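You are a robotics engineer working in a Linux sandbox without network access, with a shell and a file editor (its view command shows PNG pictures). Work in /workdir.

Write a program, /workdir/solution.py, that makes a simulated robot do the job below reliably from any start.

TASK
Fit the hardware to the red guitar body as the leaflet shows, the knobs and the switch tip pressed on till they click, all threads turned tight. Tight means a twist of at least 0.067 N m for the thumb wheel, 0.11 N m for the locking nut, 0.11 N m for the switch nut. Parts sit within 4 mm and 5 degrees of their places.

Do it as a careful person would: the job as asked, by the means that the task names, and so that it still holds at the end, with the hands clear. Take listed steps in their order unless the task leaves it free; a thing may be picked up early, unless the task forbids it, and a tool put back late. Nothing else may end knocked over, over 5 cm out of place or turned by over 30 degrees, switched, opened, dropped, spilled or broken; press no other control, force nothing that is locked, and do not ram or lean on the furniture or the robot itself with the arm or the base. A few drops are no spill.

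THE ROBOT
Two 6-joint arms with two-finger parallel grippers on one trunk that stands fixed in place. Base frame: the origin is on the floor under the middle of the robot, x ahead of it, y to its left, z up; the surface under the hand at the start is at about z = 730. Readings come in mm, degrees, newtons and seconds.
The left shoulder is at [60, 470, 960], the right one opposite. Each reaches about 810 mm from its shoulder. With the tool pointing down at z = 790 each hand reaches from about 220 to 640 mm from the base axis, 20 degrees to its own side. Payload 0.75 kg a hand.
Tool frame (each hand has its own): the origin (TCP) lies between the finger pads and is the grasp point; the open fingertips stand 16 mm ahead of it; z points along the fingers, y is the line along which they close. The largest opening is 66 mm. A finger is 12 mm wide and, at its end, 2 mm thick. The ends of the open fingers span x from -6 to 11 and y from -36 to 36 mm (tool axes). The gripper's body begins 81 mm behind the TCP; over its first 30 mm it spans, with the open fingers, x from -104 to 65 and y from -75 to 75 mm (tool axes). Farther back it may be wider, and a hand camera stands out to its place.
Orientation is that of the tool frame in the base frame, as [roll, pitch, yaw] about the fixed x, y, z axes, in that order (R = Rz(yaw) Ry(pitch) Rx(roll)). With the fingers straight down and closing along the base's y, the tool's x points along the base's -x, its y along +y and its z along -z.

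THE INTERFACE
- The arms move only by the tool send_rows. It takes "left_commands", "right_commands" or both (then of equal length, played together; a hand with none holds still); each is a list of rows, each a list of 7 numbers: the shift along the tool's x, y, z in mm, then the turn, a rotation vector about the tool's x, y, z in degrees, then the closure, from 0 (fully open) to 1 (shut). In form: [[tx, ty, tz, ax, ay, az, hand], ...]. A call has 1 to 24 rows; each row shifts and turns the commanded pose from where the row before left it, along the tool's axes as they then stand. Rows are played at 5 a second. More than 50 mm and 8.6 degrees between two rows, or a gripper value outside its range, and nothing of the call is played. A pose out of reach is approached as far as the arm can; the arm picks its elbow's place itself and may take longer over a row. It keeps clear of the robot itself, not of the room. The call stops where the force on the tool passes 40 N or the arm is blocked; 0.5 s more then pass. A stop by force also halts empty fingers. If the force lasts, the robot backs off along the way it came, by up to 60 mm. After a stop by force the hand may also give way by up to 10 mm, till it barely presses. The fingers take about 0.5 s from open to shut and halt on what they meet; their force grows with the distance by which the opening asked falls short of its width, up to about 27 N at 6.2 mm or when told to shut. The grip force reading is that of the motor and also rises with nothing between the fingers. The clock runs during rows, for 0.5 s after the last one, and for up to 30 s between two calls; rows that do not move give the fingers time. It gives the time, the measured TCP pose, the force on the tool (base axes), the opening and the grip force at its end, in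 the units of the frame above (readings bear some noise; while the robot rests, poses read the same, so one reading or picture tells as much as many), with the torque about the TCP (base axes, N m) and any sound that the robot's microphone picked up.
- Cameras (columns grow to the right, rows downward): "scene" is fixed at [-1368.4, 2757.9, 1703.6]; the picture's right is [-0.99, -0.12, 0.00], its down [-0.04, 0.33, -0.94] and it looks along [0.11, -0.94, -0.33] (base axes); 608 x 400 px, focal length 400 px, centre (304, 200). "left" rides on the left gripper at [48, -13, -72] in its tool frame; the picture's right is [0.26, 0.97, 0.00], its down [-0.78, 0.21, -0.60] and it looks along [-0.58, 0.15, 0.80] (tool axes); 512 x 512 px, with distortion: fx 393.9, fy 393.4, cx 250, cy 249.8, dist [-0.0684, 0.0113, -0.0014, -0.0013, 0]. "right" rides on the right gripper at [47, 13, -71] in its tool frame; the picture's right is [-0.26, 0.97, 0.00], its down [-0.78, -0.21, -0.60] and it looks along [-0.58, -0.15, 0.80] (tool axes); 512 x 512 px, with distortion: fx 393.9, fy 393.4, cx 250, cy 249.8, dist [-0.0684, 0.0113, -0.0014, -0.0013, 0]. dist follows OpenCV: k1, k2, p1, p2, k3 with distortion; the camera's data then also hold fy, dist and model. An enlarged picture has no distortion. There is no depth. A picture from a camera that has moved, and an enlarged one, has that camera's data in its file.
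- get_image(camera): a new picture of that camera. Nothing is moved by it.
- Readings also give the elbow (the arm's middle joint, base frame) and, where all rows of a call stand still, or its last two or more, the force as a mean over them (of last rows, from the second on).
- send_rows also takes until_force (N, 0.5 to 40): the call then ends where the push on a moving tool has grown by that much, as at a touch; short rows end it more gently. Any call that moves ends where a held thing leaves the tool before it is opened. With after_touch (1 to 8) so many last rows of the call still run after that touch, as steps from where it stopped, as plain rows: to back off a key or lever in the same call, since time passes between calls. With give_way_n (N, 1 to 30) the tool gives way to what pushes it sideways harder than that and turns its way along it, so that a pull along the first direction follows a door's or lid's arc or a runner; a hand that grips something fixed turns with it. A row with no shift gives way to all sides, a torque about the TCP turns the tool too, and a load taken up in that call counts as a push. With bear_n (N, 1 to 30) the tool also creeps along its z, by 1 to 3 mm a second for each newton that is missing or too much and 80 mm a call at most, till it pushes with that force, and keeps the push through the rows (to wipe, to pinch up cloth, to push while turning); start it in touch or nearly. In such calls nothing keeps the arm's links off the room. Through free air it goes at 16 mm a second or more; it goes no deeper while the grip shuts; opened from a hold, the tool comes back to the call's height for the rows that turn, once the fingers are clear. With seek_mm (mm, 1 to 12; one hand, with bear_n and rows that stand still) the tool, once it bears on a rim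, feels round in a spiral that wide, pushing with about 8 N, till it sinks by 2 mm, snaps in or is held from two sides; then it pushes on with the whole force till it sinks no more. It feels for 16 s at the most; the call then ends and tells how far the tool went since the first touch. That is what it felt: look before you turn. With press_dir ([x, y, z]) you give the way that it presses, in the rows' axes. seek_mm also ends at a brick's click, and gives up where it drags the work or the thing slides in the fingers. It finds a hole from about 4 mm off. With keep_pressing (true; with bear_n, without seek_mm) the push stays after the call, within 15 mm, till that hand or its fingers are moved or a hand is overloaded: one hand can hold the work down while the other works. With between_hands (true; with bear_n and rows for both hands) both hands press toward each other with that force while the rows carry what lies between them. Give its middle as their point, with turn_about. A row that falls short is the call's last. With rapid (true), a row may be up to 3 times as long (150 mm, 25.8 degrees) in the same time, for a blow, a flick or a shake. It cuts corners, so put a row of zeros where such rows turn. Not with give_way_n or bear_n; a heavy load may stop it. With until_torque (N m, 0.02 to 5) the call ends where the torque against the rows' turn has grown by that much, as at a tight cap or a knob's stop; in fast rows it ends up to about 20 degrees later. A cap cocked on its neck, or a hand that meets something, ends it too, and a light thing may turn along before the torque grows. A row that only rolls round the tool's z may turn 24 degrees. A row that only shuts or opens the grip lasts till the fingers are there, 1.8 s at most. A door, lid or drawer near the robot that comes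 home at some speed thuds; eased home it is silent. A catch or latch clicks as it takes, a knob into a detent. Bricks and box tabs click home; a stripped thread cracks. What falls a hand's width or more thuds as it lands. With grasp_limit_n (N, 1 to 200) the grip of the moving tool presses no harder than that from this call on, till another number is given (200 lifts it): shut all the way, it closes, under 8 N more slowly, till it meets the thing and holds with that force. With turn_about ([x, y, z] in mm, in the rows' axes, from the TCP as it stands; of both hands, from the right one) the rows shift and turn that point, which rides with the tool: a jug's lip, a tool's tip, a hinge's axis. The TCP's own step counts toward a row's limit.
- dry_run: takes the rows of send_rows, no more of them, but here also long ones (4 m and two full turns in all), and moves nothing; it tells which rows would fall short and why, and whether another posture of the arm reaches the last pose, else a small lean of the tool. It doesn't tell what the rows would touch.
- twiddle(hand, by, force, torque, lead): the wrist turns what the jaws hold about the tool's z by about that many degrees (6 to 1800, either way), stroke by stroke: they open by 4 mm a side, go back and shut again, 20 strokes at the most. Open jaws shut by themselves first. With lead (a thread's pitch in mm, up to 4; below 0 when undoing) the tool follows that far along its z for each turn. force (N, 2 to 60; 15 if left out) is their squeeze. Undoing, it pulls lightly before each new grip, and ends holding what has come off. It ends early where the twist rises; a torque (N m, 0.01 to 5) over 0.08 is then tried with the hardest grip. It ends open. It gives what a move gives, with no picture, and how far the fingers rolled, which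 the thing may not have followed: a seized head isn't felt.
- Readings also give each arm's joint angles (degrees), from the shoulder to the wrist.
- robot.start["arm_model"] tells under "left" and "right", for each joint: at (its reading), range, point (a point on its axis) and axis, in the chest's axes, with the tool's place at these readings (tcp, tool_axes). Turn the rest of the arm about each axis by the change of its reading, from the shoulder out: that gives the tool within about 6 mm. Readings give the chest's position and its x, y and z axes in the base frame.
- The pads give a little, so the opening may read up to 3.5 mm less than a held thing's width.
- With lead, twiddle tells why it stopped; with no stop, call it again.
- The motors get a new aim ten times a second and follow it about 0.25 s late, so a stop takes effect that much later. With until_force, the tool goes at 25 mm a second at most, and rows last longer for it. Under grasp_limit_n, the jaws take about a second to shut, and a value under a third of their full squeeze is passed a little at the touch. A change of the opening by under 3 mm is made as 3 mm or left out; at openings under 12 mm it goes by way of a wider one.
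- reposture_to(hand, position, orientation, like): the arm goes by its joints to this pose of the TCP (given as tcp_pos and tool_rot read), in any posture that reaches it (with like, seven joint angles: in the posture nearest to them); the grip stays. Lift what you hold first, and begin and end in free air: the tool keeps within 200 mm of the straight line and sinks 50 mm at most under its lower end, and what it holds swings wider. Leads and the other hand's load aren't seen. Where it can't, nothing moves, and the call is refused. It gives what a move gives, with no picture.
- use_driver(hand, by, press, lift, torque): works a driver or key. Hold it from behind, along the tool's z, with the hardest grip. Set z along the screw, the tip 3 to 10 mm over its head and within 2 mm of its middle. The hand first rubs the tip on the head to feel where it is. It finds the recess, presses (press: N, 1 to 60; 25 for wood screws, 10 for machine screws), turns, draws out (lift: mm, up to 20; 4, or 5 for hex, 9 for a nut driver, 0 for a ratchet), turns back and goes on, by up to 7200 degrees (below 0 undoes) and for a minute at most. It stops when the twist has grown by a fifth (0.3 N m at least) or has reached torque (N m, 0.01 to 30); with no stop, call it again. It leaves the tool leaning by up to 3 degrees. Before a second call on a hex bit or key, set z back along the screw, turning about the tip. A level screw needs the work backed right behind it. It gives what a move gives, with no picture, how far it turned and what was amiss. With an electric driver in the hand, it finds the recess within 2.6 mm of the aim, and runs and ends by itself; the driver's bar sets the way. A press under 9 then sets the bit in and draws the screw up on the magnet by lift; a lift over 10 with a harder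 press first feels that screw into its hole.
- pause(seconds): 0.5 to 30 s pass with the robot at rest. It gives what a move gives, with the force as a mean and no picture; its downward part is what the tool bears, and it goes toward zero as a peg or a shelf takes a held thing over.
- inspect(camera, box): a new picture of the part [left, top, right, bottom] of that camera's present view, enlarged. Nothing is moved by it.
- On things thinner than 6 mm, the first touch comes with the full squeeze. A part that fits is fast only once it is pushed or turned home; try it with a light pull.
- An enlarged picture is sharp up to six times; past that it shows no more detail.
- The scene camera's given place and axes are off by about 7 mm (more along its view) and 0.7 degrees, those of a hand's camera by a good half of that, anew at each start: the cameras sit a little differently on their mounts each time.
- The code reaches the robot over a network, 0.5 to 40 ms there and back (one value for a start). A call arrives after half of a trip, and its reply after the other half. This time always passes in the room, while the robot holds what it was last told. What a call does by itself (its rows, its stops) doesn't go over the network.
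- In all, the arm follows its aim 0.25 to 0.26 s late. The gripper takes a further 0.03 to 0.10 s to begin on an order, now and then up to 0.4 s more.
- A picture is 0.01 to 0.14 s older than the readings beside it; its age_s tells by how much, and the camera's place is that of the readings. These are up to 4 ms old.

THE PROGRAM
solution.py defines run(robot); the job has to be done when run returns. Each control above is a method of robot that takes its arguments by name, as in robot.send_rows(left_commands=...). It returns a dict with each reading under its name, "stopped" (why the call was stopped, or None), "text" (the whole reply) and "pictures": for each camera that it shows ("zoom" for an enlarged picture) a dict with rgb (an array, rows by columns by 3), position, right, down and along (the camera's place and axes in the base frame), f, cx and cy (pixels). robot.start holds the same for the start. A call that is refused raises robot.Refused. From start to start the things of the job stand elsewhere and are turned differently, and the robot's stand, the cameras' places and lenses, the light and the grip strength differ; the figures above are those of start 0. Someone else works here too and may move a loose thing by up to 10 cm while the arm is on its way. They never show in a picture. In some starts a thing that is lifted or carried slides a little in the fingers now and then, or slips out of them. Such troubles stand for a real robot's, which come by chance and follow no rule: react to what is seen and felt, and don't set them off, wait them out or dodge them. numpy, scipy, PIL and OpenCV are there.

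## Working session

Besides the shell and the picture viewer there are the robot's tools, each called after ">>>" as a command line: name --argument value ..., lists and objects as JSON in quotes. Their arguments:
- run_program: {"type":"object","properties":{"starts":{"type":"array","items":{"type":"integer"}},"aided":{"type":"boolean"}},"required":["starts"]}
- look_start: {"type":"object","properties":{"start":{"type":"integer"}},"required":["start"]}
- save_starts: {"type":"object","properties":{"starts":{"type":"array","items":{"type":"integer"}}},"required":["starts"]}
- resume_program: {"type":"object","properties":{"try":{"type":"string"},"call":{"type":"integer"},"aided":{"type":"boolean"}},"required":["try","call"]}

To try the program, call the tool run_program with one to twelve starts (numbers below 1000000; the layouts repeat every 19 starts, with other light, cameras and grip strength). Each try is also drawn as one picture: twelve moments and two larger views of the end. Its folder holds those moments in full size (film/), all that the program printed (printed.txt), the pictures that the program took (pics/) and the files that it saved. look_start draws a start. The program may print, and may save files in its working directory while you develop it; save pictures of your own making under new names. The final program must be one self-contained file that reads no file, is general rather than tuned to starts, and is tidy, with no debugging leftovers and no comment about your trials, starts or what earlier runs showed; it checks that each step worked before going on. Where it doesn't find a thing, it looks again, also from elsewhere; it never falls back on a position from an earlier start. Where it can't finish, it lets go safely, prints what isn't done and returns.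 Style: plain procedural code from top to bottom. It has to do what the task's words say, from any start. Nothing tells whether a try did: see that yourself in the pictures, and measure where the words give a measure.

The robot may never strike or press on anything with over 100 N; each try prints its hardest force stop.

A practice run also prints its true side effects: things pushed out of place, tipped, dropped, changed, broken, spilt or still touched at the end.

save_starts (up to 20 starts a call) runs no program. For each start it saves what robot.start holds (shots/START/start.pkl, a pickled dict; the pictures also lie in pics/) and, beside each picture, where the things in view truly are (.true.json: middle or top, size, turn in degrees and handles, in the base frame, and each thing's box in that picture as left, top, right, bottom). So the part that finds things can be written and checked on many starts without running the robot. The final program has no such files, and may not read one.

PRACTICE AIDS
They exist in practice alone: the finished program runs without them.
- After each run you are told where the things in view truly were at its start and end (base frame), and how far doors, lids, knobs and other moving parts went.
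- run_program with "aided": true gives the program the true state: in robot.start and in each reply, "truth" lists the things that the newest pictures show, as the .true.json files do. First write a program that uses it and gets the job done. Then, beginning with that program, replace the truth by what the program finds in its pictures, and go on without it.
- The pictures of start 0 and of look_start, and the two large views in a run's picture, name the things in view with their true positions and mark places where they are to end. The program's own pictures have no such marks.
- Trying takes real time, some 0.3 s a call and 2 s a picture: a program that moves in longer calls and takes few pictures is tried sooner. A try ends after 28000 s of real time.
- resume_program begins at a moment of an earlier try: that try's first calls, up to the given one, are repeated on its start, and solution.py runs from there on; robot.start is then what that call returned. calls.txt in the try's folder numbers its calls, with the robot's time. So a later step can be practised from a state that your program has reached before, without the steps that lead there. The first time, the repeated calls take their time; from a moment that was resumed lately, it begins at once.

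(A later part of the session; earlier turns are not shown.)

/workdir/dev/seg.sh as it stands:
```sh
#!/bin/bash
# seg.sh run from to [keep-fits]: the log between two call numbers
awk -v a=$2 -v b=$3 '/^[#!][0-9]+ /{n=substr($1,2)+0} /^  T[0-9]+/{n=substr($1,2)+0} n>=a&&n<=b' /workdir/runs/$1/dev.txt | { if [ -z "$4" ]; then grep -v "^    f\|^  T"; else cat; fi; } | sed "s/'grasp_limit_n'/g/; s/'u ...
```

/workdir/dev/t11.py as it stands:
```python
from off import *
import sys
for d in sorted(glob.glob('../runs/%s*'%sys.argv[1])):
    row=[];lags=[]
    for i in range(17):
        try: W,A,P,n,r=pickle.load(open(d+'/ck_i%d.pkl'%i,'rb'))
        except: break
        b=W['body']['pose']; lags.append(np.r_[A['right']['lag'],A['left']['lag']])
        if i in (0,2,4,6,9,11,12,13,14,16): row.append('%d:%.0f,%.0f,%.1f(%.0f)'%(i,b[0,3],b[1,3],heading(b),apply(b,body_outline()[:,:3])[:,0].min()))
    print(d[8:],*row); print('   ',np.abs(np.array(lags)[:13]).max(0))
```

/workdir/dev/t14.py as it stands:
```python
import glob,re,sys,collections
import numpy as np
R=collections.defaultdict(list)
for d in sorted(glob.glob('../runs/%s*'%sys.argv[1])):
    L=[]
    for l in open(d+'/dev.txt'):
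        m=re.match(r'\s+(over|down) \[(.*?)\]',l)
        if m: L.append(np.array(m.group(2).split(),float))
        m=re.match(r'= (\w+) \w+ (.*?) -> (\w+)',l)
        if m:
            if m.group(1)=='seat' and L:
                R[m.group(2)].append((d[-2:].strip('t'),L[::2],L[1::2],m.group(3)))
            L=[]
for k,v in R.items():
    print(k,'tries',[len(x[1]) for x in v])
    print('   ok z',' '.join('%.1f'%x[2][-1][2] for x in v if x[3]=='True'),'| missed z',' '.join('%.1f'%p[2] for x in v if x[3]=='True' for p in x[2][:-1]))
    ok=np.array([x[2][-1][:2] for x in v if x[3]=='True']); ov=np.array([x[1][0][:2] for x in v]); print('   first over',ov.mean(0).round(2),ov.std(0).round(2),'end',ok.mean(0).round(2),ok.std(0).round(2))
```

>>> run_program --starts '[0,1,2,3,6,10,11,12,14,15,17,18]' --aided true

```text
start 0: the program ran to its end; ended at 1764 s after 1131 calls; force stops 0; side effects: none; picture: runs/050_start0/film.png
truly, at the start (base frame, mm): open-coil pickup middle [470.0, 300.0, 742.0], turned -76.0 degrees; pickup ring middle [571.0, -372.0, 749.0], turned -79.0 degrees; covered pickup middle [360.0, 238.0, 742.0], turned -64.0 degrees; pickup ring middle [590.0, -470.0, 749.0], turned -79.0 degrees; guitar bridge middle [630.0, 283.0, 736.0], turned -60.0 degrees; tailpiece middle [742.0, 251.0, 737.0], turned -118.0 degrees; switch washer middle [479.0, -370.0, 748.0], turned -79.0 degrees; thumb wheel middle [417.0, -367.0, 749.0], turned -79.0 degrees; locking nut middle [438.0, -477.0, 746.0], turned -79.0 degrees; thumb wheel middle [428.0, -422.0, 749.0], turned -79.0 degrees; locking nut middle [449.0, -532.0, 746.0], turned -79.0 degrees; volume knob middle [358.0, -379.0, 747.0], turned -79.0 degrees; volume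 knob middle [380.0, -489.0, 747.0], turned -79.0 degrees; tone knob middle [369.0, -434.0, 747.0], turned -79.0 degrees; tone knob middle [390.0, -544.0, 747.0], turned -79.0 degrees; switch nut middle [492.0, -438.0, 751.0], turned -79.0 degrees
truly, at the end (base frame, mm): covered pickup middle [369.0, -191.0, 777.0], turned -83.0 degrees; pickup ring middle [370.0, -192.0, 782.0], turned -83.0 degrees; tailpiece middle [347.0, -10.0, 790.0], turned -83.0 degrees; locking nut middle [386.0, -4.0, 801.0], turned -36.0 degrees; valve middle [453.0, 475.0, 779.0], turned -90.0 degrees; valve holder middle [453.0, 475.0, 739.0], turned -90.0 degrees; parts board middle [492.0, -438.0, 740.0], turned -79.0 degrees; guitar body middle [356.0, -91.0, 769.0], turned -83.0 degrees; scrap tray middle [583.0, 460.0, 746.0], turned -90.0 degrees; burnt valve middle [486.0, 644.0, 833.0], turned -90.0 degrees; valve cage middle [486.0, 690.0, 855.0], turned -90.0 degrees; valve middle [486.0, 702.0, 833.0], turned -90.0 degrees
All parts are fitted.

start 1: the program ran to its end; ended at 1668 s after 1089 calls; force stops 0; side effects: none; picture: runs/050_start1/film.png
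truly, at the start (base frame, mm): open-coil pickup middle [457.0, 289.0, 742.0], turned -76.0 degrees; pickup ring middle [597.0, -354.0, 749.0], turned -75.0 degrees; covered pickup middle [340.0, 271.0, 742.0], turned -114.0 degrees; pickup ring middle [624.0, -450.0, 749.0], turned -75.0 degrees; tailpiece middle [652.0, 321.0, 737.0], turned -116.0 degrees; switch washer middle [505.0, -358.0, 748.0], turned -75.0 degrees; thumb wheel middle [443.0, -361.0, 749.0], turned -75.0 degrees; locking nut middle [473.0, -469.0, 746.0], turned -75.0 degrees; thumb wheel middle [458.0, -415.0, 749.0], turned -75.0 degrees; locking nut middle [488.0, -523.0, 746.0], turned -75.0 degrees; volume knob middle [386.0, -377.0, 747.0], turned -75.0 degrees; volume knob middle [415.0, -485.0, 747.0], turned -75.0 degrees; tone knob middle [401.0, -431.0, 747.0], turned -75.0 degrees; tone knob middle [430.0, -539.0, 747.0], turned -75.0 degrees; switch nut middle [524.0, -426.0, 751.0], turned -75.0 degrees; switch tip middle [541.0, -488.0, 749.0], turned -75.0 degrees
truly, at the end (base frame, mm): covered pickup middle [380.0, -189.0, 777.0], turned -80.0 degrees; pickup ring middle [380.0, -189.0, 782.0], turned -79.0 degrees; tailpiece middle [346.0, -10.0, 790.0], turned -81.0 degrees; locking nut middle [387.0, -3.0, 801.0], turned -43.0 degrees; valve middle [453.0, 475.0, 779.0], turned -90.0 degrees; valve holder middle [453.0, 475.0, 739.0], turned -90.0 degrees; parts board middle [522.0, -425.0, 740.0], turned -75.0 degrees; guitar body middle [361.0, -91.0, 769.0], turned -80.0 degrees; scrap tray middle [583.0, 460.0, 746.0], turned -90.0 degrees; burnt valve middle [486.0, 644.0, 833.0], turned -90.0 degrees; valve cage middle [486.0, 690.0, 855.0], turned -90.0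 degrees; valve middle [486.0, 702.0, 833.0], turned -90.0 degrees
All parts are fitted.

start 2: the program ran to its end; ended at 1771 s after 1147 calls; force stops 0; side effects: none; picture: runs/050_start2/film.png
truly, at the start (base frame, mm): open-coil pickup middle [387.0, 272.0, 742.0], turned -66.0 degrees; pickup ring middle [698.0, -396.0, 749.0], turned -104.0 degrees; covered pickup middle [426.0, 352.0, 742.0], turned -80.0 degrees; pickup ring middle [675.0, -493.0, 749.0], turned -104.0 degrees; guitar bridge middle [701.0, 261.0, 736.0], turned -66.0 degrees; tailpiece middle [684.0, 344.0, 737.0], turned -95.0 degrees; switch washer middle [615.0, -356.0, 748.0], turned -104.0 degrees; thumb wheel middle [560.0, -328.0, 749.0], turned -104.0 degrees; locking nut middle [534.0, -437.0, 746.0], turned -104.0 degrees; thumb wheel middle [547.0, -383.0, 749.0], turned -104.0 degrees; locking nut middle [521.0, -491.0, 746.0], turned -104.0 degrees; volume knob middle [502.0, -314.0, 747.0], turned -104.0 degrees; volume knob middle [476.0, -423.0, 747.0], turned -104.0 degrees; tone knob middle [489.0, -368.0, 747.0], turned -104.0 degrees; tone knob middle [463.0, -477.0, 747.0], turned -104.0 degrees; switch nut middle [599.0, -424.0, 751.0], turned -104.0 degrees
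truly, at the end (base frame, mm): covered pickup middle [394.0, -187.0, 777.0], turned -76.0 degrees; pickup ring middle [395.0, -187.0, 782.0], turned -76.0 degrees; tailpiece middle [350.0, -9.0, 790.0], turned -77.0 degrees; locking nut middle [389.0, 0.0, 801.0], turned -87.0 degrees; valve middle [453.0, 475.0, 779.0], turned -90.0 degrees; valve holder middle [453.0, 475.0, 739.0], turned -90.0 degrees; guitar body middle [369.0, -89.0, 769.0], turned -76.0 degrees; scrap tray middle [583.0, 460.0, 746.0], turned -90.0 degrees; parts board middle [596.0, -424.0, 740.0], turned -104.0 degrees; valve cage middle [486.0, 690.0, 855.0], turned -90.0 degrees
All parts are fitted.

start 3: the program ran to its end; ended at 1721 s after 1137 calls; force stops 0; side effects: none; picture: runs/050_start3/film.png
truly, at the start (base frame, mm): open-coil pickup middle [412.0, 274.0, 742.0], turned -54.0 degrees; pickup ring middle [602.0, -418.0, 749.0], turned -107.0 degrees; covered pickup middle [470.0, 378.0, 742.0], turned -70.0 degrees; pickup ring middle [574.0, -514.0, 749.0], turned -107.0 degrees; guitar bridge middle [620.0, 243.0, 736.0], turned -80.0 degrees; tailpiece middle [582.0, 336.0, 737.0], turned -125.0 degrees; switch washer middle [522.0, -373.0, 748.0], turned -107.0 degrees; thumb wheel middle [468.0, -342.0, 749.0], turned -107.0 degrees; locking nut middle [436.0, -450.0, 746.0], turned -107.0 degrees; thumb wheel middle [452.0, -396.0, 749.0], turned -107.0 degrees; locking nut middle [420.0, -504.0, 746.0], turned -107.0 degrees; volume knob middle [411.0, -325.0, 747.0], turned -107.0 degrees; volume knob middle [379.0, -433.0, 747.0], turned -107.0 degrees; tone knob middle [395.0, -379.0, 747.0], turned -107.0 degrees; tone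 knob middle [363.0, -486.0, 747.0], turned -107.0 degrees; switch nut middle [502.0, -440.0, 751.0], turned -107.0 degrees
truly, at the end (base frame, mm): covered pickup middle [385.0, -185.0, 777.0], turned -80.0 degrees; pickup ring middle [386.0, -185.0, 782.0], turned -80.0 degrees; valve middle [453.0, 475.0, 779.0], turned -90.0 degrees; valve holder middle [453.0, 475.0, 739.0], turned -90.0 degrees; parts board middle [504.0, -440.0, 740.0], turned -106.0 degrees; guitar body middle [368.0, -87.0, 769.0], turned -80.0 degrees; scrap tray middle [583.0, 460.0, 746.0], turned -90.0 degrees; burnt valve middle [486.0, 644.0, 833.0], turned -90.0 degrees; valve cage middle [486.0, 690.0, 855.0], turned -90.0 degrees; valve middle [486.0, 702.0, 833.0], turned -90.0 degrees
All parts are fitted.

start 6: the program ran to its end; ended at 1711 s after 1122 calls; force stops 0; side effects: none; picture: runs/050_start6/film.png
truly, at the start (base frame, mm): open-coil pickup middle [498.0, 245.0, 742.0], turned -79.0 degrees; pickup ring middle [635.0, -379.0, 749.0], turned -84.0 degrees; covered pickup middle [496.0, 328.0, 742.0], turned -98.0 degrees; pickup ring middle [645.0, -479.0, 749.0], turned -84.0 degrees; guitar bridge middle [676.0, 243.0, 736.0], turned -70.0 degrees; tailpiece middle [690.0, 343.0, 737.0], turned -123.0 degrees; switch washer middle [544.0, -369.0, 748.0], turned -84.0 degrees; thumb wheel middle [483.0, -361.0, 749.0], turned -84.0 degrees; locking nut middle [494.0, -472.0, 746.0], turned -84.0 degrees; thumb wheel middle [488.0, -416.0, 749.0], turned -84.0 degrees; locking nut middle [500.0, -528.0, 746.0], turned -84.0 degrees; volume knob middle [423.0, -367.0, 747.0], turned -84.0 degrees; volume knob middle [434.0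, -478.0, 747.0], turned -84.0 degrees; tone knob middle [429.0, -422.0, 747.0], turned -84.0 degrees; tone knob middle [440.0, -534.0, 747.0], turned -84.0 degrees; switch nut middle [551.0, -438.0, 751.0], turned -84.0 degrees
truly, at the end (base frame, mm): covered pickup middle [383.0, -190.0, 777.0], turned -78.0 degrees; pickup ring middle [383.0, -191.0, 782.0], turned -78.0 degrees; tailpiece middle [346.0, -11.0, 790.0], turned -78.0 degrees; locking nut middle [385.0, -2.0, 801.0], turned -41.0 degrees; valve middle [453.0, 475.0, 779.0], turned -90.0 degrees; valve holder middle [453.0, 475.0, 739.0], turned -90.0 degrees; parts board middle [552.0, -438.0, 740.0], turned -84.0 degrees; guitar body middle [362.0, -91.0, 769.0], turned -78.0 degrees; scrap tray middle [583.0, 460.0, 746.0], turned -90.0 degrees; valve cage middle [486.0, 690.0, 855.0], turned -90.0 degrees
All parts are fitted.

start 10: the program ran to its end; ended at 1677 s after 1087 calls; force stops 0; side effects: none; picture: runs/050_start10/film.png
truly, at the start (base frame, mm): open-coil pickup middle [502.0, 289.0, 742.0], turned -89.0 degrees; pickup ring middle [575.0, -371.0, 749.0], turned -98.0 degrees; covered pickup middle [469.0, 348.0, 742.0], turned -88.0 degrees; pickup ring middle [561.0, -470.0, 749.0], turned -98.0 degrees; guitar bridge middle [617.0, 255.0, 736.0], turned -84.0 degrees; switch washer middle [489.0, -338.0, 748.0], turned -98.0 degrees; thumb wheel middle [431.0, -316.0, 749.0], turned -98.0 degrees; locking nut middle [416.0, -427.0, 746.0], turned -98.0 degrees; thumb wheel middle [424.0, -371.0, 749.0], turned -98.0 degrees; locking nut middle [408.0, -482.0, 746.0], turned -98.0 degrees; volume knob middle [372.0, -307.0, 747.0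], turned -98.0 degrees; volume knob middle [356.0, -418.0, 747.0], turned -98.0 degrees; tone knob middle [364.0, -363.0, 747.0], turned -98.0 degrees; tone knob middle [348.0, -474.0, 747.0], turned -98.0 degrees; switch nut middle [479.0, -407.0, 751.0], turned -98.0 degrees; switch tip middle [470.0, -472.0, 749.0], turned -98.0 degrees
truly, at the end (base frame, mm): covered pickup middle [382.0, -185.0, 777.0], turned -78.0 degrees; pickup ring middle [382.0, -186.0, 782.0], turned -77.0 degrees; tailpiece middle [345.0, -7.0, 790.0], turned -78.0 degrees; valve middle [453.0, 475.0, 779.0], turned -90.0 degrees; parts board middle [479.0, -410.0, 740.0], turned -97.0 degrees; valve holder middle [453.0, 475.0, 739.0], turned -90.0 degrees; guitar body middle [361.0, -88.0, 769.0], turned -78.0 degrees; scrap tray middle [583.0, 460.0, 746.0], turned -90.0 degrees; burnt valve middle [486.0, 644.0, 833.0], turned -90.0 degrees; valve cage middle [486.0, 690.0, 855.0], turned -90.0 degrees; valve middle [486.0, 702.0, 833.0], turned -90.0 degrees
All parts are fitted.

start 11: the program ran to its end; ended at 2158 s after 1378 calls; force stops 0; side effects: none; picture: runs/050_start11/film.png
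truly, at the start (base frame, mm): open-coil pickup middle [475.0, 265.0, 742.0], turned -84.0 degrees; pickup ring middle [622.0, -417.0, 749.0], turned -108.0 degrees; covered pickup middle [420.0, 343.0, 742.0], turned -123.0 degrees; pickup ring middle [592.0, -512.0, 749.0], turned -108.0 degrees; guitar bridge middle [600.0, 264.0, 736.0], turned -79.0 degrees; tailpiece middle [539.0, 341.0, 737.0], turned -87.0 degrees; switch washer middle [542.0, -370.0, 748.0], turned -108.0 degrees; thumb wheel middle [489.0, -339.0, 749.0], turned -108.0 degrees; locking nut middle [456.0, -446.0, 746.0], turned -108.0 degrees; thumb wheel middle [472.0, -392.0, 749.0], turned -108.0 degrees; locking nut middle [439.0, -499.0, 746.0], turned -108.0 degrees; volume knob middle [432.0, -321.0, 747.0], turned -108.0 degrees; volume knob middle [398.0, -428.0, 747.0], turned -108.0 degrees; tone knob middle [415.0, -374.0, 747.0], turned -108.0 degrees; tone knob middle [382.0, -481.0, 747.0], turned -108.0 degrees; switch nut middle [521.0, -437.0, 751.0], turned -108.0 degrees
truly, at the end (base frame, mm): open-coil pickup middle [364.0, -95.0, 777.0], turned -80.0 degrees; pickup ring middle [364.0, -94.0, 782.0], turned -81.0 degrees; covered pickup middle [381.0, -185.0, 777.0], turned -80.0 degrees; pickup ring middle [381.0, -186.0, 782.0], turned -80.0 degrees; guitar bridge middle [357.0, -51.0, 794.0], turned -80.0 degrees; tailpiece middle [348.0, -7.0, 790.0], turned -80.0 degrees; switch washer middle [296.0, -176.0, 778.0], turned -68.0 degrees; thumb wheel middle [393.0, -45.0, 787.0], turned -71.0 degrees; locking nut middle [389.0, 1.0, 801.0], turned -69.0 degrees; thumb wheel middle [321.0, -58.0, 785.0], turned -58.0 degrees; locking nut middle [308.0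, -14.0, 799.0], turned -57.0 degrees; volume knob middle [264.0, -56.0, 787.0], turned -98.0 degrees; volume knob middle [222.0, -23.0, 787.0], turned -111.0 degrees; tone knob middle [259.0, 20.0, 787.0], turned -96.0 degrees; tone knob middle [221.0, 52.0, 787.0], turned -107.0 degrees; switch nut middle [295.0, -175.0, 783.0], turned -70.0 degrees
All parts are fitted.

start 12: the program ran to its end; ended at 1927 s after 1260 calls; force stops 0; side effects: none; picture: runs/050_start12/film.png
truly, at the start (base frame, mm): open-coil pickup middle [476.0, 263.0, 742.0], turned -88.0 degrees; pickup ring middle [575.0, -355.0, 749.0], turned -80.0 degrees; covered pickup middle [500.0, 342.0, 742.0], turned -69.0 degrees; pickup ring middle [593.0, -453.0, 749.0], turned -80.0 degrees; guitar bridge middle [655.0, 254.0, 736.0], turned -93.0 degrees; tailpiece middle [701.0, 319.0, 737.0], turned -120.0 degrees; switch washer middle [483.0, -351.0, 748.0], turned -80.0 degrees; thumb wheel middle [422.0, -348.0, 749.0], turned -80.0 degrees; locking nut middle [441.0, -458.0, 746.0], turned -80.0 degrees; thumb wheel middle [431.0, -403.0, 749.0], turned -80.0 degrees; locking nut middle [451.0, -513.0, 746.0], turned -80.0 degrees; volume knob middle [363.0, -358.0, 747.0], turned -80.0 degrees; volume knob middle [382.0, -468.0, 747.0], turned -80.0 degrees; tone knob middle [372.0, -413.0, 747.0], turned -80.0 degrees; tone knob middle [392.0, -523.0, 747.0], turned -80.0 degrees; switch nut middle [495.0, -420.0, 751.0], turned -80.0 degrees
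truly, at the end (base frame, mm): covered pickup middle [382.0, -188.0, 777.0], turned -79.0 degrees; pickup ring middle [382.0, -189.0, 782.0], turned -78.0 degrees; tailpiece middle [346.0, -9.0, 790.0], turned -79.0 degrees; locking nut middle [386.0, -2.0, 801.0], turned -44.0 degrees; valve middle [453.0, 475.0, 779.0], turned -90.0 degrees; parts board middle [494.0, -419.0, 740.0], turned -80.0 degrees; valve holder middle [453.0, 475.0, 739.0], turned -90.0 degrees; guitar body middle [361.0, -90.0, 769.0], turned -79.0 degrees; scrap tray middle [583.0, 460.0, 746.0], turned -90.0 degrees; burnt valve middle [486.0, 644.0, 833.0], turned -90.0 degrees; valve cage middle [486.0, 690.0, 855.0], turned -90.0 degrees; valve middle [486.0, 702.0, 833.0], turned -90.0 degrees
Not done: switch tip

start 14: the program ran to its end; ended at 2164 s after 1403 calls; force stops 0; side effects: none; picture: runs/050_start14/film.png
truly, at the start (base frame, mm): open-coil pickup middle [506.0, 263.0, 742.0], turned -91.0 degrees; pickup ring middle [665.0, -342.0, 749.0], turned -87.0 degrees; covered pickup middle [475.0, 334.0, 742.0], turned -107.0 degrees; pickup ring middle [670.0, -442.0, 749.0], turned -87.0 degrees; guitar bridge middle [642.0, 250.0, 736.0], turned -88.0 degrees; tailpiece middle [641.0, 298.0, 737.0], turned -81.0 degrees; thumb wheel middle [513.0, -317.0, 749.0], turned -87.0 degrees; locking nut middle [519.0, -429.0, 746.0], turned -87.0 degrees; thumb wheel middle [516.0, -373.0, 749.0], turned -87.0 degrees; locking nut middle [523.0, -485.0, 746.0], turned -87.0 degrees; volume knob middle [453.0, -321.0, 747.0], turned -87.0 degrees; volume knob middle [460.0, -432.0, 747.0], turned -87.0 degrees; tone knob middle [456.0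, -376.0, 747.0], turned -87.0 degrees; tone knob middle [463.0, -488.0, 747.0], turned -87.0 degrees; switch nut middle [578.0, -397.0, 751.0], turned -87.0 degrees; switch tip middle [581.0, -462.0, 749.0], turned -87.0 degrees
truly, at the end (base frame, mm): covered pickup middle [393.0, -178.0, 777.0], turned -75.0 degrees; pickup ring middle [393.0, -178.0, 782.0], turned -76.0 degrees; tailpiece middle [350.0, -1.0, 790.0], turned -76.0 degrees; locking nut middle [390.0, 8.0, 801.0], turned -52.0 degrees; valve middle [453.0, 475.0, 779.0], turned -90.0 degrees; valve holder middle [453.0, 475.0, 739.0], turned -90.0 degrees; guitar body middle [369.0, -81.0, 769.0], turned -76.0 degrees; parts board middle [575.0, -397.0, 740.0], turned -87.0 degrees; scrap tray middle [583.0, 460.0, 746.0], turned -90.0 degrees; valve cage middle [486.0, 690.0, 855.0], turned -90.0 degrees
Not done: switch tip

start 15: the program ran to its end; ended at 1846 s after 1189 calls; force stops 0; side effects: none; picture: runs/050_start15/film.png
truly, at the start (base frame, mm): open-coil pickup middle [396.0, 250.0, 742.0], turned -71.0 degrees; pickup ring middle [683.0, -352.0, 749.0], turned -82.0 degrees; covered pickup middle [474.0, 344.0, 742.0], turned -86.0 degrees; pickup ring middle [696.0, -451.0, 749.0], turned -82.0 degrees; tailpiece middle [634.0, 345.0, 737.0], turned -57.0 degrees; switch washer middle [591.0, -345.0, 748.0], turned -82.0 degrees; thumb wheel middle [529.0, -339.0, 749.0], turned -82.0 degrees; locking nut middle [545.0, -450.0, 746.0], turned -82.0 degrees; thumb wheel middle [537.0, -395.0, 749.0], turned -82.0 degrees; locking nut middle [553.0, -506.0, 746.0], turned -82.0 degrees; volume knob middle [470.0, -348.0, 747.0], turned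 -82.0 degrees; volume knob middle [485.0, -459.0, 747.0], turned -82.0 degrees; tone knob middle [478.0, -403.0, 747.0], turned -82.0 degrees; tone knob middle [493.0, -514.0, 747.0], turned -82.0 degrees; switch nut middle [600.0, -414.0, 751.0], turned -82.0 degrees; switch tip middle [609.0, -479.0, 749.0], turned -82.0 degrees
truly, at the end (base frame, mm): open-coil pickup middle [368.0, -90.0, 777.0], turned -80.0 degrees; pickup ring middle [368.0, -89.0, 782.0], turned -80.0 degrees; covered pickup middle [385.0, -179.0, 777.0], turned -80.0 degrees; pickup ring middle [384.0, -179.0, 782.0], turned -79.0 degrees; guitar bridge middle [361.0, -45.0, 795.0], turned -80.0 degrees; tailpiece middle [353.0, 0.0, 790.0], turned -80.0 degrees; switch washer middle [299.0, -169.0, 778.0], turned -44.0 degrees; thumb wheel middle [397.0, -39.0, 787.0], turned -47.0 degrees; locking nut middle [393.0, 7.0, 801.0], turned -39.0 degrees; thumb wheel middle [324.0, -52.0, 785.0], turned -33.0 degrees; locking nut middle [312.0, -8.0, 799.0], turned -30.0 degrees; volume knob middle [268.0, -50.0, 787.0], turned -67.0 degrees; switch nut middle [299.0, -169.0, 783.0], turned -50.0 degrees; switch tip middle [299.0, -169.0, 804.0], turned -23.0 degrees; guitar body middle [366.0, -81.0, 769.0], turned -80.0 degrees; valve middle [453.0, 475.0, 779.0], turned -90.0 degrees
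All parts are fitted.

start 17: the program ran to its end; ended at 1971 s after 1276 calls; force stops 0; side effects: none; picture: runs/050_start17/film.png
truly, at the start (base frame, mm): open-coil pickup middle [374.0, 248.0, 742.0], turned -98.0 degrees; pickup ring middle [610.0, -420.0, 749.0], turned -110.0 degrees; covered pickup middle [445.0, 360.0, 742.0], turned -70.0 degrees; pickup ring middle [576.0, -514.0, 749.0], turned -110.0 degrees; guitar bridge middle [527.0, 254.0, 736.0], turned -95.0 degrees; tailpiece middle [738.0, 315.0, 737.0], turned -111.0 degrees; switch washer middle [533.0, -370.0, 748.0], turned -110.0 degrees; thumb wheel middle [481.0, -336.0, 749.0], turned -110.0 degrees; locking nut middle [442.0, -441.0, 746.0], turned -110.0 degrees; thumb wheel middle [462.0, -388.0, 749.0], turned -110.0 degrees; locking nut middle [423.0, -493.0, 746.0], turned -110.0 degrees; volume knob middle [425.0, -315.0, 747.0], turned -110.0 degrees; volume knob middle [386.0, -420.0, 747.0], turned -110.0 degrees; tone knob middle [406.0, -368.0, 747.0], turned -110.0 degrees; tone knob middle [367.0, -473.0, 747.0], turned -110.0 degrees; switch nut middle [508.0, -435.0, 751.0], turned -110.0 degrees
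truly, at the end (base frame, mm): covered pickup middle [379.0, -190.0, 777.0], turned -79.0 degrees; pickup ring middle [379.0, -189.0, 782.0], turned -79.0 degrees; tailpiece middle [347.0, -11.0, 790.0], turned -80.0 degrees; valve middle [453.0, 475.0, 779.0], turned -90.0 degrees; valve holder middle [453.0, 475.0, 739.0], turned -90.0 degrees; parts board middle [509.0, -437.0, 740.0], turned -110.0 degrees; guitar body middle [361.0, -91.0, 769.0], turned -80.0 degrees; scrap tray middle [583.0, 460.0, 746.0], turned -90.0 degrees; valve cage middle [486.0, 690.0, 855.0], turned -90.0 degrees
All parts are fitted.

start 18: the program ran to its end; ended at 2419 s after 1513 calls; force stops 0; side effects: none; picture: runs/050_start18/film.png
truly, at the start (base frame, mm): open-coil pickup middle [503.0, 239.0, 742.0], turned -86.0 degrees; pickup ring middle [558.0, -380.0, 749.0], turned -102.0 degrees; covered pickup middle [364.0, 251.0, 742.0], turned -69.0 degrees; pickup ring middle [538.0, -478.0, 749.0], turned -102.0 degrees; guitar bridge middle [656.0, 240.0, 736.0], turned -89.0 degrees; tailpiece middle [569.0, 309.0, 737.0], turned -100.0 degrees; thumb wheel middle [419.0, -316.0, 749.0], turned -102.0 degrees; locking nut middle [396.0, -426.0, 746.0], turned -102.0 degrees; thumb wheel middle [407.0, -371.0, 749.0], turned -102.0 degrees; locking nut middle [384.0, -480.0, 746.0], turned -102.0 degrees; volume knob middle [360.0, -304.0, 747.0], turned -102.0 degrees; volume knob middle [337.0, -413.0, 747.0], turned -102.0 degrees; tone knob middle [348.0, -359.0, 747.0], turned -102.0 degrees; tone knob middle [325.0, -468.0, 747.0], turned -102.0 degrees; switch tip middle [447.0, -474.0, 749.0], turned -102.0 degrees; guitar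 body middle [557.0, -30.0, 770.0], turned -90.0 degrees
truly, at the end (base frame, mm): covered pickup middle [375.0, -190.0, 777.0], turned -80.0 degrees; pickup ring middle [375.0, -189.0, 782.0], turned -80.0 degrees; tailpiece middle [345.0, -11.0, 790.0], turned -81.0 degrees; locking nut middle [386.0, -4.0, 801.0], turned -87.0 degrees; valve middle [453.0, 475.0, 779.0], turned -90.0 degrees; parts board middle [458.0, -418.0, 740.0], turned -100.0 degrees; valve holder middle [453.0, 475.0, 739.0], turned -90.0 degrees; guitar body middle [359.0, -91.0, 769.0], turned -81.0 degrees; scrap tray middle [583.0, 460.0, 746.0], turned -90.0 degrees; valve cage middle [486.0, 690.0, 855.0], turned -90.0 degrees
All parts are fitted.
```

```bash
cd /workdir/dev; python3 summ.py 050; python3 t11.py 050 | grep -v "^    "; python3 t14.py 050 | grep -v "first over"
```

```text
050_start0 2:brg[pick-258 pick-268] 
050_start1 12:vol[press+955] 
050_start10  
050_start11 6:opu[seat-765] 10:ring[seat-1047 again+1052] 
050_start12 6:opu[pick-666] 16:tip FAIL[press+1237 press+1249 fasten-1249 find-1259] 
050_start14 3:tail[pick-377] 5:lnut[pick-554 again+556 find+558] 16:tip FAIL[press+1208 press+1221 fasten-1221 find+1231 press+1280 press+1299 fasten-1299 find+1309 pick-1312 find+1322 press+1378 press+1392 fasten-1392 find-1402] 
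050_start15 14:tone[press+1077] ['R1189']
050_start17 3:tail[seat-464] 5:lnut[pick-624 again+626 find+628] 12:vol[pick-1074 again+1076 find+1078] 
050_start18 0:whl[pick-103 find+107] 6:opu[seat-918] 
050_start2 3:tail[pick-329 SLIP346 put_down-346] 
050_start3  
050_start6  
050_start0 0:359,-51,7.5(193) 2:359,-52,7.5(192) 4:359,-52,7.5(192) 6:359,-52,7.5(192) 9:358,-52,7.5(191) 11:358,-53,7.7(191) 12:357,-53,7.9(190) 13:358,-53,7.4(192) 14:358,-52,7.7(192) 16:358,-52,7.5(192)
050_start1 0:361,-51,8.9(193) 2:360,-53,9.1(191) 4:359,-53,9.1(191) 6:355,-55,10.3(185) 9:356,-54,10.2(186) 11:356,-54,10.2(186) 12:356,-55,10.5(186) 13:355,-56,10.3(186) 14:355,-56,10.2(185) 16:355,-56,10.4(185)
050_start10 0:363,-51,11.6(192) 2:361,-51,12.1(190) 4:361,-52,12.2(190) 6:360,-53,12.5(188) 9:359,-53,12.6(188) 11:359,-53,12.6(187) 12:359,-53,12.5(187) 13:359,-53,12.7(187) 14:359,-53,12.5(188) 16:359,-52,12.6(188)
050_start11 0:360,-50,9.3(192) 2:360,-50,9.3(192) 4:360,-50,9.4(192) 6:357,-51,10.1(188) 9:357,-51,10.0(188) 11:358,-51,10.1(189) 12:357,-51,10.2(188) 13:357,-51,10.1(188) 14:357,-52,10.0(188) 16:357,-51,10.0(188)
050_start12 0:362,-51,9.8(193) 2:361,-52,10.0(191) 4:360,-52,10.3(191) 6:356,-54,11.3(186) 9:357,-54,11.2(186) 11:356,-55,11.5(185) 12:355,-55,11.1(185) 13:356,-54,11.0(186) 14:356,-54,11.0(186) 16:356,-54,11.0(186)
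050_start14 0:363,-51,12.4(191) 2:362,-51,12.4(191) 4:363,-52,12.4(191) 6:360,-53,13.1(188) 9:360,-53,13.0(187) 11:359,-53,13.3(187) 12:358,-53,12.8(186) 13:359,-52,12.9(187) 14:359,-52,12.9(187) 16:359,-53,12.8(187)
050_start15 0:361,-49,9.2(192) 2:361,-50,9.2(192) 4:361,-50,9.4(192) 6:359,-50,9.9(190) 9:359,-49,9.8(190) 11:359,-50,9.9(190) 12:359,-49,9.7(190) 13:359,-49,9.8(190) 14:358,-49,9.8(189) 16:359,-50,9.7(190)
050_start17 0:363,-51,9.7(195) 2:363,-51,9.7(194) 4:363,-52,9.8(194) 6:361,-52,10.6(191) 9:360,-53,10.5(190) 11:360,-53,10.6(190) 12:359,-53,10.6(190) 13:360,-53,10.7(190) 14:360,-53,10.6(191) 16:361,-52,10.7(191)
050_start18 0:362,-51,8.7(194) 2:361,-51,8.9(193) 4:361,-52,8.8(193) 6:357,-54,10.0(188) 9:357,-54,10.0(188) 11:356,-55,10.1(187) 12:356,-55,10.0(187) 13:356,-54,10.0(187) 14:356,-55,10.0(187) 16:356,-54,10.1(187)
050_start2 0:363,-50,13.7(190) 2:362,-50,13.7(190) 4:363,-50,13.7(190) 6:361,-51,14.2(188) 9:360,-51,14.1(186) 11:360,-52,14.3(186) 12:359,-52,14.1(186) 13:360,-51,14.0(187) 14:360,-51,14.0(187) 16:360,-50,14.1(187)
050_start3 0:363,-50,9.9(194) 2:362,-51,10.2(192) 4:362,-51,10.1(192) 6:360,-52,10.6(190) 9:360,-52,10.6(191) 11:360,-52,10.7(190) 12:359,-52,10.4(190) 13:359,-53,10.4(189) 14:359,-53,10.4(189) 16:359,-52,10.4(189)
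050_start6 0:362,-51,11.1(192) 2:361,-53,11.4(190) 4:361,-53,11.5(190) 6:359,-53,11.8(188) 9:359,-53,11.8(188) 11:359,-53,11.8(188) 12:359,-54,11.9(187) 13:358,-54,11.8(187) 14:358,-55,11.8(187) 16:359,-54,11.8(188)
thumb wheel tries [1, 1, 1, 1, 1, 1, 1, 1, 1, 1, 1, 1, 1, 1, 1, 1, 1, 2, 1, 1, 1, 1, 1, 1]
   ok z 7.0 6.4 7.5 7.0 7.4 7.0 6.7 6.9 7.9 6.9 7.1 6.8 7.4 7.6 7.2 7.5 7.3 7.2 6.6 7.5 6.7 7.4 7.6 7.3 | missed z 19.8
bridge tries [1, 1, 1, 1, 1, 1, 1, 1, 2, 1, 1, 1]
   ok z 8.8 8.0 9.3 9.8 8.1 7.2 8.7 10.0 11.1 9.8 8.4 10.0 | missed z 22.1
tailpiece tries [1, 1, 1, 1, 1, 1, 1, 8, 1, 1, 1, 2, 1]
   ok z 3.8 2.0 3.3 3.8 3.5 3.7 2.2 3.7 2.7 2.8 4.8 3.6 | missed z 7.8
locking nut tries [1, 1, 1, 1, 1, 1, 1, 2, 1, 1, 1, 1, 1, 1, 1, 1, 2, 1, 2, 1, 1, 1, 1, 1]
   ok z 20.9 20.3 21.4 19.5 20.3 19.9 20.4 20.4 20.8 18.8 20.2 19.9 20.8 19.5 20.9 21.0 21.0 20.1 21.9 21.1 21.4 19.6 20.4 19.4 | missed z 22.7 24.2 24.4
open-coil pickup tries [1, 1, 1, 8, 1, 1, 1, 1, 1, 8, 1, 1, 1, 1]
   ok z -13.6 -13.7 -14.5 -14.1 -13.8 -13.8 -13.9 -13.8 -14.0 -14.3 -13.2 -13.9 | missed z 
covered pickup tries [1, 1, 1, 2, 1, 1, 1, 1, 3, 1, 1, 1]
   ok z -13.9 -14.0 -13.6 -13.4 -14.4 -14.2 -14.1 -14.0 -13.1 -13.4 -13.9 -13.8 | missed z -6.5 -1.8 -3.0
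switch washer tries [1, 1, 1, 1, 1, 1, 1, 1, 1, 1, 1, 1]
   ok z 3.2 3.0 2.4 3.3 2.5 2.9 3.4 3.2 2.9 3.1 2.4 2.9 | missed z 
pickup ring tries [1, 1, 1, 1, 1, 1, 1, 8, 1, 1, 2, 1, 1, 1, 1, 1, 1, 1, 1, 1, 1, 1, 1, 1, 1]
   ok z 0.3 0.3 0.5 -0.2 -0.1 0.2 -0.3 -0.9 -0.6 0.1 0.9 -0.0 -0.1 -0.7 -0.0 0.0 -0.3 0.4 -0.3 0.0 -4.1 -0.0 0.0 0.2 | missed z 10.2
switch nut tries [1, 1, 1, 1, 1, 1, 1, 1, 1, 1, 1, 1]
   ok z 6.0 7.6 7.8 7.2 8.2 7.4 8.2 8.0 7.5 7.4 9.2 7.6 | missed z 
volume knob tries [1, 1, 1, 1, 1, 1, 1, 1, 1, 1, 1, 1, 1, 2, 1, 4, 1, 3, 1, 1, 1, 1, 1, 1]
   ok z 3.9 4.1 3.6 4.3 4.4 3.6 4.2 4.3 4.0 4.7 4.6 4.3 4.0 4.7 4.5 4.0 3.3 4.1 4.5 4.1 3.6 4.0 4.3 3.7 | missed z 15.3 15.0 15.8 16.2 16.0 16.0
tone knob tries [1, 1, 1, 1, 1, 1, 1, 1, 1, 1, 1, 2, 1, 1, 1, 1, 1, 1, 1, 1, 2, 1, 1, 2]
   ok z 3.4 3.2 3.9 3.9 3.6 3.3 4.2 3.6 4.7 4.2 3.7 2.6 4.5 3.8 3.6 3.5 3.9 4.0 3.9 3.7 3.5 3.5 3.7 3.2 | missed z 14.9 15.0 14.9
switch tip tries [1, 1, 1, 1, 3, 2, 1, 2, 5, 1, 3, 2, 1, 1]
   ok z 19.4 20.6 19.6 21.9 21.9 23.1 23.3 18.6 22.5 21.1 20.8 19.5 21.6 20.7 | missed z 30.3 29.8 28.7 25.6 28.2 24.7 29.8 26.9 26.5 26.8 25.4
```

```bash
cd /workdir/dev; n=$(grep "checkpoint i16" ../runs/050_start12/dev.txt | awk '{print $4}'); W=125 ./seg.sh 050_start12 $((n+9)) 1251 1 | grep -v "^ f.*bo"
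```

```text
#1173 1799s r [512.1 -482.3 766.6] F[0.9 0.6 2.4] o33.0/0.1 
#1174 1801s r [503.9 -484.7 761.5] F[-3.3 0.4 3.3] o33.0/0.1 
#1175 1803s r [507.6 -484.3 764.0] F[-2.7 -0.5 2.9] o33.0/0.1 
 T1176 [505.0 -484.0 749.0] y-80.0 t0 |
 f1176 tip 45 0.76 [ 0. 0. -0. -0.02 0.2 0. ] [ 504.44 -482.79 739.89] -1.6
 f1176 tip 45 0.78 [ 0. 0. -0. -0.05 0.22 0.08] [ 504.41 -482.77 739.97] -1.6
#1177 1804s r [509.6 -484.2 765.3] F[-4.9 0.7 -0.1] o33.0/0.1 
#1178 1805s {g: 200} r [510.1 -484.2 765.5] F[-0.5 -0.4 -0.7] o9.7/33.1 
#1179 1807s r [513.7 -484.2 799.8] F[0.8 -0.1 -4.8] o9.7/32.8 
 T1180 [509.0 -484.0 783.0] y-80.0 t3 |
 f1180 tip 28 0.89 [ 0.06 -1.65 -0. -2.84 0.99 -0. ] [ 508.1 -482.52 775.65] -1.7
 f1180 tip 28 0.96 [ 0.07 -0.5 -0. -0.34 0.07 0.91] [ 507.73 -482.44 776.54] -1.7
 in tool [ 6.75 1.08 22.09] [ 2.2 -0.2 -57.26]
= pick right switch tip -> True calls 1164-1180 t=1807 cpu 0.5
#1181 1812s r [302.9 -188.6 891.6] F[1.1 0.9 2.3] o9.7/32.6 
 T1182 [298.0 -192.0 875.0] y-27.0 t2 |
 f1182 tip 27 0.85 [ 0.04 0.15 -0. -0.04 0. 0. ] [ 297.55 -192.57 868.79] 51.0
 in tool [ 6.79 1.09 22.09] [ 2.05 -0.24 -57.26]
#1183 1814s r [300.5 -174.7 857.1] F[0.1 -0.1 3.2] o9.7/33.3 
 T1184 [296.0 -178.0 841.0] y-27.0 t2 |
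 f1184 tip 27 0.78 [ 0.04 0.33 -0. 0.03 -0.09 0. ] [ 295.08 -178.89 834.29] 51.1
 in tool [ 6.76 1. 22.09] [ 1.71 -0.28 -57.27]
#1185 1816s r [300.7 -174.1 835.3] F[0.2 0.7 2.9] o9.7/32.8 
#1186 1818s r [302.0 -173.6 830.4] F[0.7 1.7 7.2] o9.7/33.0 
#1187 1820s r [300.5 -173.6 830.6] F[0.7 1.3 7.0] o9.7/32.8 
#1188 1822s r [301.5 -174.3 830.9] F[-0.1 1.1 3.1] o9.7/32.7 
 over [-0.07 -0.08 30.64] [ 0.09 0.02 57.3 ]
#1189 1823s r [301.8 -174.1 830.6] F[-1.3 -0.8 10.0] o9.7/33.3 
 down [ 0.29 0.08 30.32] [ 0.01 -0.05 57.3 ]
#1190 1826s r [302.5 -174.1 855.3] F[0.9 1.0 -5.1] o9.7/32.8 
#1191 1828s r [302.2 -177.1 855.5] F[-0.5 0.0 3.0] o9.7/32.9 
 T1192 [297.0 -181.0 839.0] y-28.0 t3 |
 f1192 tip 27 0.74 [ 0.02 0.9 -0. -0.24 -0.09 0. ] [ 296.7 -181.47 832.69] 50.7
 in tool [ 7. 0.92 22.1 ] [ 0.81 -0.31 -57.29]
#1193 1830s r [300.4 -174.0 835.9] F[0.1 -0.7 1.9] o9.7/33.1 
#1194 1832s r [301.8 -173.6 830.7] F[-0.6 -1.1 7.1] o9.7/32.6 
#1195 1834s r [300.7 -172.1 830.8] F[1.0 2.3 7.5] o9.7/32.9 
#1196 1836s r [302.1 -174.6 831.7] F[0.1 0.6 3.6] o9.7/33.0 
#1197 1838s r [301.1 -173.7 830.8] F[0.9 1.5 6.2] o9.7/32.9 
 over [-0.11 0.58 30.65] [ 0.11 -0.05 57.3 ]
#1198 1839s r [301.2 -173.6 830.8] F[-1.8 -2.1 11.9] o9.7/32.8 
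#1199 1840s r [302.1 -172.0 830.0] F[-1.1 -0.4 12.8] o9.7/32.9 
 down [ 1.37 2.19 29.77] [-0.34 -0.45 57.3 ]
#1200 1842s r [303.1 -171.8 853.5] F[0.6 0.6 -5.5] o9.7/33.0 
#1201 1844s r [300.5 -174.6 854.8] F[-0.7 -0.2 3.5] o9.7/33.0 
 T1202 [295.0 -179.0 839.0] y-28.0 t11 |
 f1202 tip 30 0.77 [ 0. 8.47 0. -2.09 -0.32 0. ] [ 294.21 -180.49 831.86] 51.0
 f1202 tip 30 0.77 [ 0.01 -1.16 -0. -0.58 0.16 1.19] [ 293.81 -180.7 833.13] 51.0
 in tool [ 9.51 0.77 20.86] [ -6.49 -0.38 -56.93]
#1203 1847s r [300.1 -173.1 836.1] F[0.6 0.0 3.5] o9.7/33.6 
#1204 1849s r [301.5 -172.7 830.8] F[-1.7 -0.4 7.4] o9.7/32.6 
#1205 1851s r [302.0 -174.4 831.8] F[0.1 0.7 3.3] o9.7/33.2 
#1206 1853s r [300.1 -173.3 831.0] F[0.4 -0.1 6.5] o9.7/33.0 
#1207 1855s r [300.5 -172.3 831.5] F[0.3 1.3 3.2] o9.7/33.1 
#1208 1857s r [302.3 -171.5 830.6] F[0.5 -0.8 8.3] o9.7/33.4 
#1209 1859s r [301.0 -172.6 830.6] F[-0.1 0.2 7.7] o9.7/33.2 
 over [ 0.57 1.38 30.6 ] [ 0.01 -0.06 57.3 ]
#1210 1860s r [301.5 -171.8 830.5] F[-0.9 0.3 9.4] o9.7/33.0 
#1211 1861s r [302.6 -170.7 829.9] F[-1.0 0.0 11.4] o9.7/33.2 
#1212 1862s r [303.4 -169.1 828.7] F[0.7 0.6 12.4] o9.7/33.0 
#1213 1863s r [304.8 -167.3 827.0] F[1.8 2.0 12.3] o9.7/33.1 
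#1214 1864s r [305.5 -166.5 825.6] F[1.7 3.9 11.4] o9.7/33.2 
#1215 1865s r [306.0 -165.8 824.0] F[3.4 5.3 11.3] o9.4/32.6 
#1216 1866s r [306.4 -165.2 822.2] F[3.2 5.6 10.5] o9.4/33.3 
 down [ 7.96 8.06 21.85] [-1.8 -1.65 57.25]
= seat right switch tip -> True calls 1180-1216 t=1866 cpu 0.9
#1217 1866s r [306.9 -164.9 819.7] F[3.5 5.0 10.1] o9.4/32.5 
#1218 1867s r [307.5 -164.7 818.9] F[2.8 3.2 12.8] o9.4/33.0 
#1219 1868s r [307.6 -164.3 817.5] F[4.9 5.7 13.8] o9.4/33.3 
#1220 1868s r [307.9 -164.0 816.4] F[3.4 5.3 13.1] o9.4/32.8 
#1221 1869s r [308.1 -163.4 812.9] F[6.2 7.0 9.5] o9.4/33.0 
#1222 1870s r [308.2 -163.3 812.9] F[0.8 -0.1 -2.8] o9.7/33.2 
#1223 1871s {g: 200} r [307.1 -164.9 812.9] F[-1.3 -2.3 -1.5] o22.5/0.0 
#1224 1873s r [305.7 -165.7 856.9] F[1.3 0.6 -5.2] o22.5/0.0 
#1225 1875s r [299.4 -177.7 849.2] F[0.4 0.3 2.9] o0.0/23.2 
#1226 1878s r [298.9 -176.0 839.5] F[0.4 0.3 3.1] o0.0/22.9 
#1227 1880s r [297.0 -176.3 838.8] F[0.6 0.8 2.8] o0.0/23.6 
#1228 1882s r [298.9 -177.0 838.8] F[-0.3 0.1 2.6] o0.0/22.3 
#1229 1882s r [298.8 -176.9 838.1] F[-0.3 0.1 2.3] o0.0/22.8 
#1230 1883s r [299.0 -177.0 835.9] F[0.1 0.2 2.3] o0.0/22.8 
#1231 1884s r [298.8 -177.4 833.1] F[-0.1 1.4 3.1] o0.0/22.8 
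#1232 1884s r [298.6 -177.4 831.5] F[-0.4 1.1 2.9] o0.0/22.7 
#1233 1885s r [298.8 -177.0 829.7] F[1.2 0.9 2.4] o0.0/22.7 
#1234 1886s r [298.5 -177.4 827.3] F[0.3 1.1 2.9] o0.0/22.6 
#1235 1887s r [298.5 -177.3 824.3] F[0.1 0.2 2.2] o0.0/23.1 
#1236 1887s r [298.7 -177.5 824.2] F[-0.3 -1.2 -0.2] o0.0/22.3 
#1237 1890s r [298.4 -178.6 862.5] F[0.7 0.1 -5.0] o0.0/22.9 
= press_from_above right switch tip -> None calls 1224-1237 t=1890 cpu 0.1
#1238 1892s r [299.5 -177.7 850.9] F[0.1 1.3 2.4] o0.0/23.0 
#1239 1894s r [298.0 -175.6 838.4] F[0.2 0.9 3.5] o0.0/22.3 
#1240 1896s r [298.3 -177.3 839.4] F[0.1 1.5 3.0] o0.0/22.3 
#1241 1896s r [298.2 -177.4 837.2] F[0.8 -0.3 3.5] o0.0/22.8 
#1242 1897s r [297.9 -177.6 834.9] F[0.0 -0.9 3.1] o0.0/22.9 
#1243 1898s r [298.4 -177.2 834.0] F[-0.3 0.9 2.5] o0.0/22.5 
#1244 1899s r [297.8 -177.6 831.4] F[1.5 0.8 3.2] o0.0/22.1 
#1245 1899s r [298.2 -177.7 829.6] F[1.3 1.3 3.8] o0.0/22.4 
#1246 1900s r [297.8 -177.9 827.2] F[1.1 0.9 2.1] o0.0/23.1 
#1247 1901s r [297.8 -177.8 825.2] F[0.6 1.4 2.8] o0.0/22.1 
#1248 1902s r [297.1 -178.2 825.3] F[1.7 2.5 -1.0] o0.0/23.2 
#1249 1904s r [297.4 -178.5 864.5] F[0.4 1.5 -4.8] o0.0/22.8 
= press_from_above right switch tip -> None calls 1237-1249 t=1904 cpu 0.1
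= fasten right switch tip -> False calls 1216-1249 t=1904 cpu 0.2
#1250 1907s r [251.4 -243.4 978.7] F[-0.8 1.2 2.7] o65.9/0.1 
 T1251 [322.0 -147.0 783.0] y-39.0 t88 |
 f1251 tip 46 0.72 [ 0.02 -0.01 -0. -2.06 -1.68 -3.75] [ 294.65 -180.56 795.12] 10.7
 f1251 tip 0 0.00 [-0. -0. 0. 0. -0. 0.] [ 505.79 -482.77 736.79] 10.4
 f1251 tip 44 0.55 [ 0.03 0.01 -0. -4.86 -1.38 -0.41] [ 398.29 -221.91 778.73] -0.0
 f1251 tip 45 0.42 [-0. 0.01 -0. 2.81 4.98 0.62] [386.45 -52.05 779.31] -0.0
 f1251 tip 45 0.24 [-0. 0. 0. 4.03 -1.17 0.3 ] [ 417.68 -191.7 779.59] 0.0
 f1251 tip 45 0.64 [-0.02 -0. 0. 4.08 0. 0.17] [ 366.73 -228.03 778.66] 0.0
 f1251 tip 45 0.40 [ 0.01 0. -0. -2.33 3.21 0.15] [306.32 -28.32 777.62] -0.0
 f1251 tip 45 0.40 [ 0.01 0. -0. 1.73 1.62 0.29] [404.88 -34.41 779.29] -0.0
```

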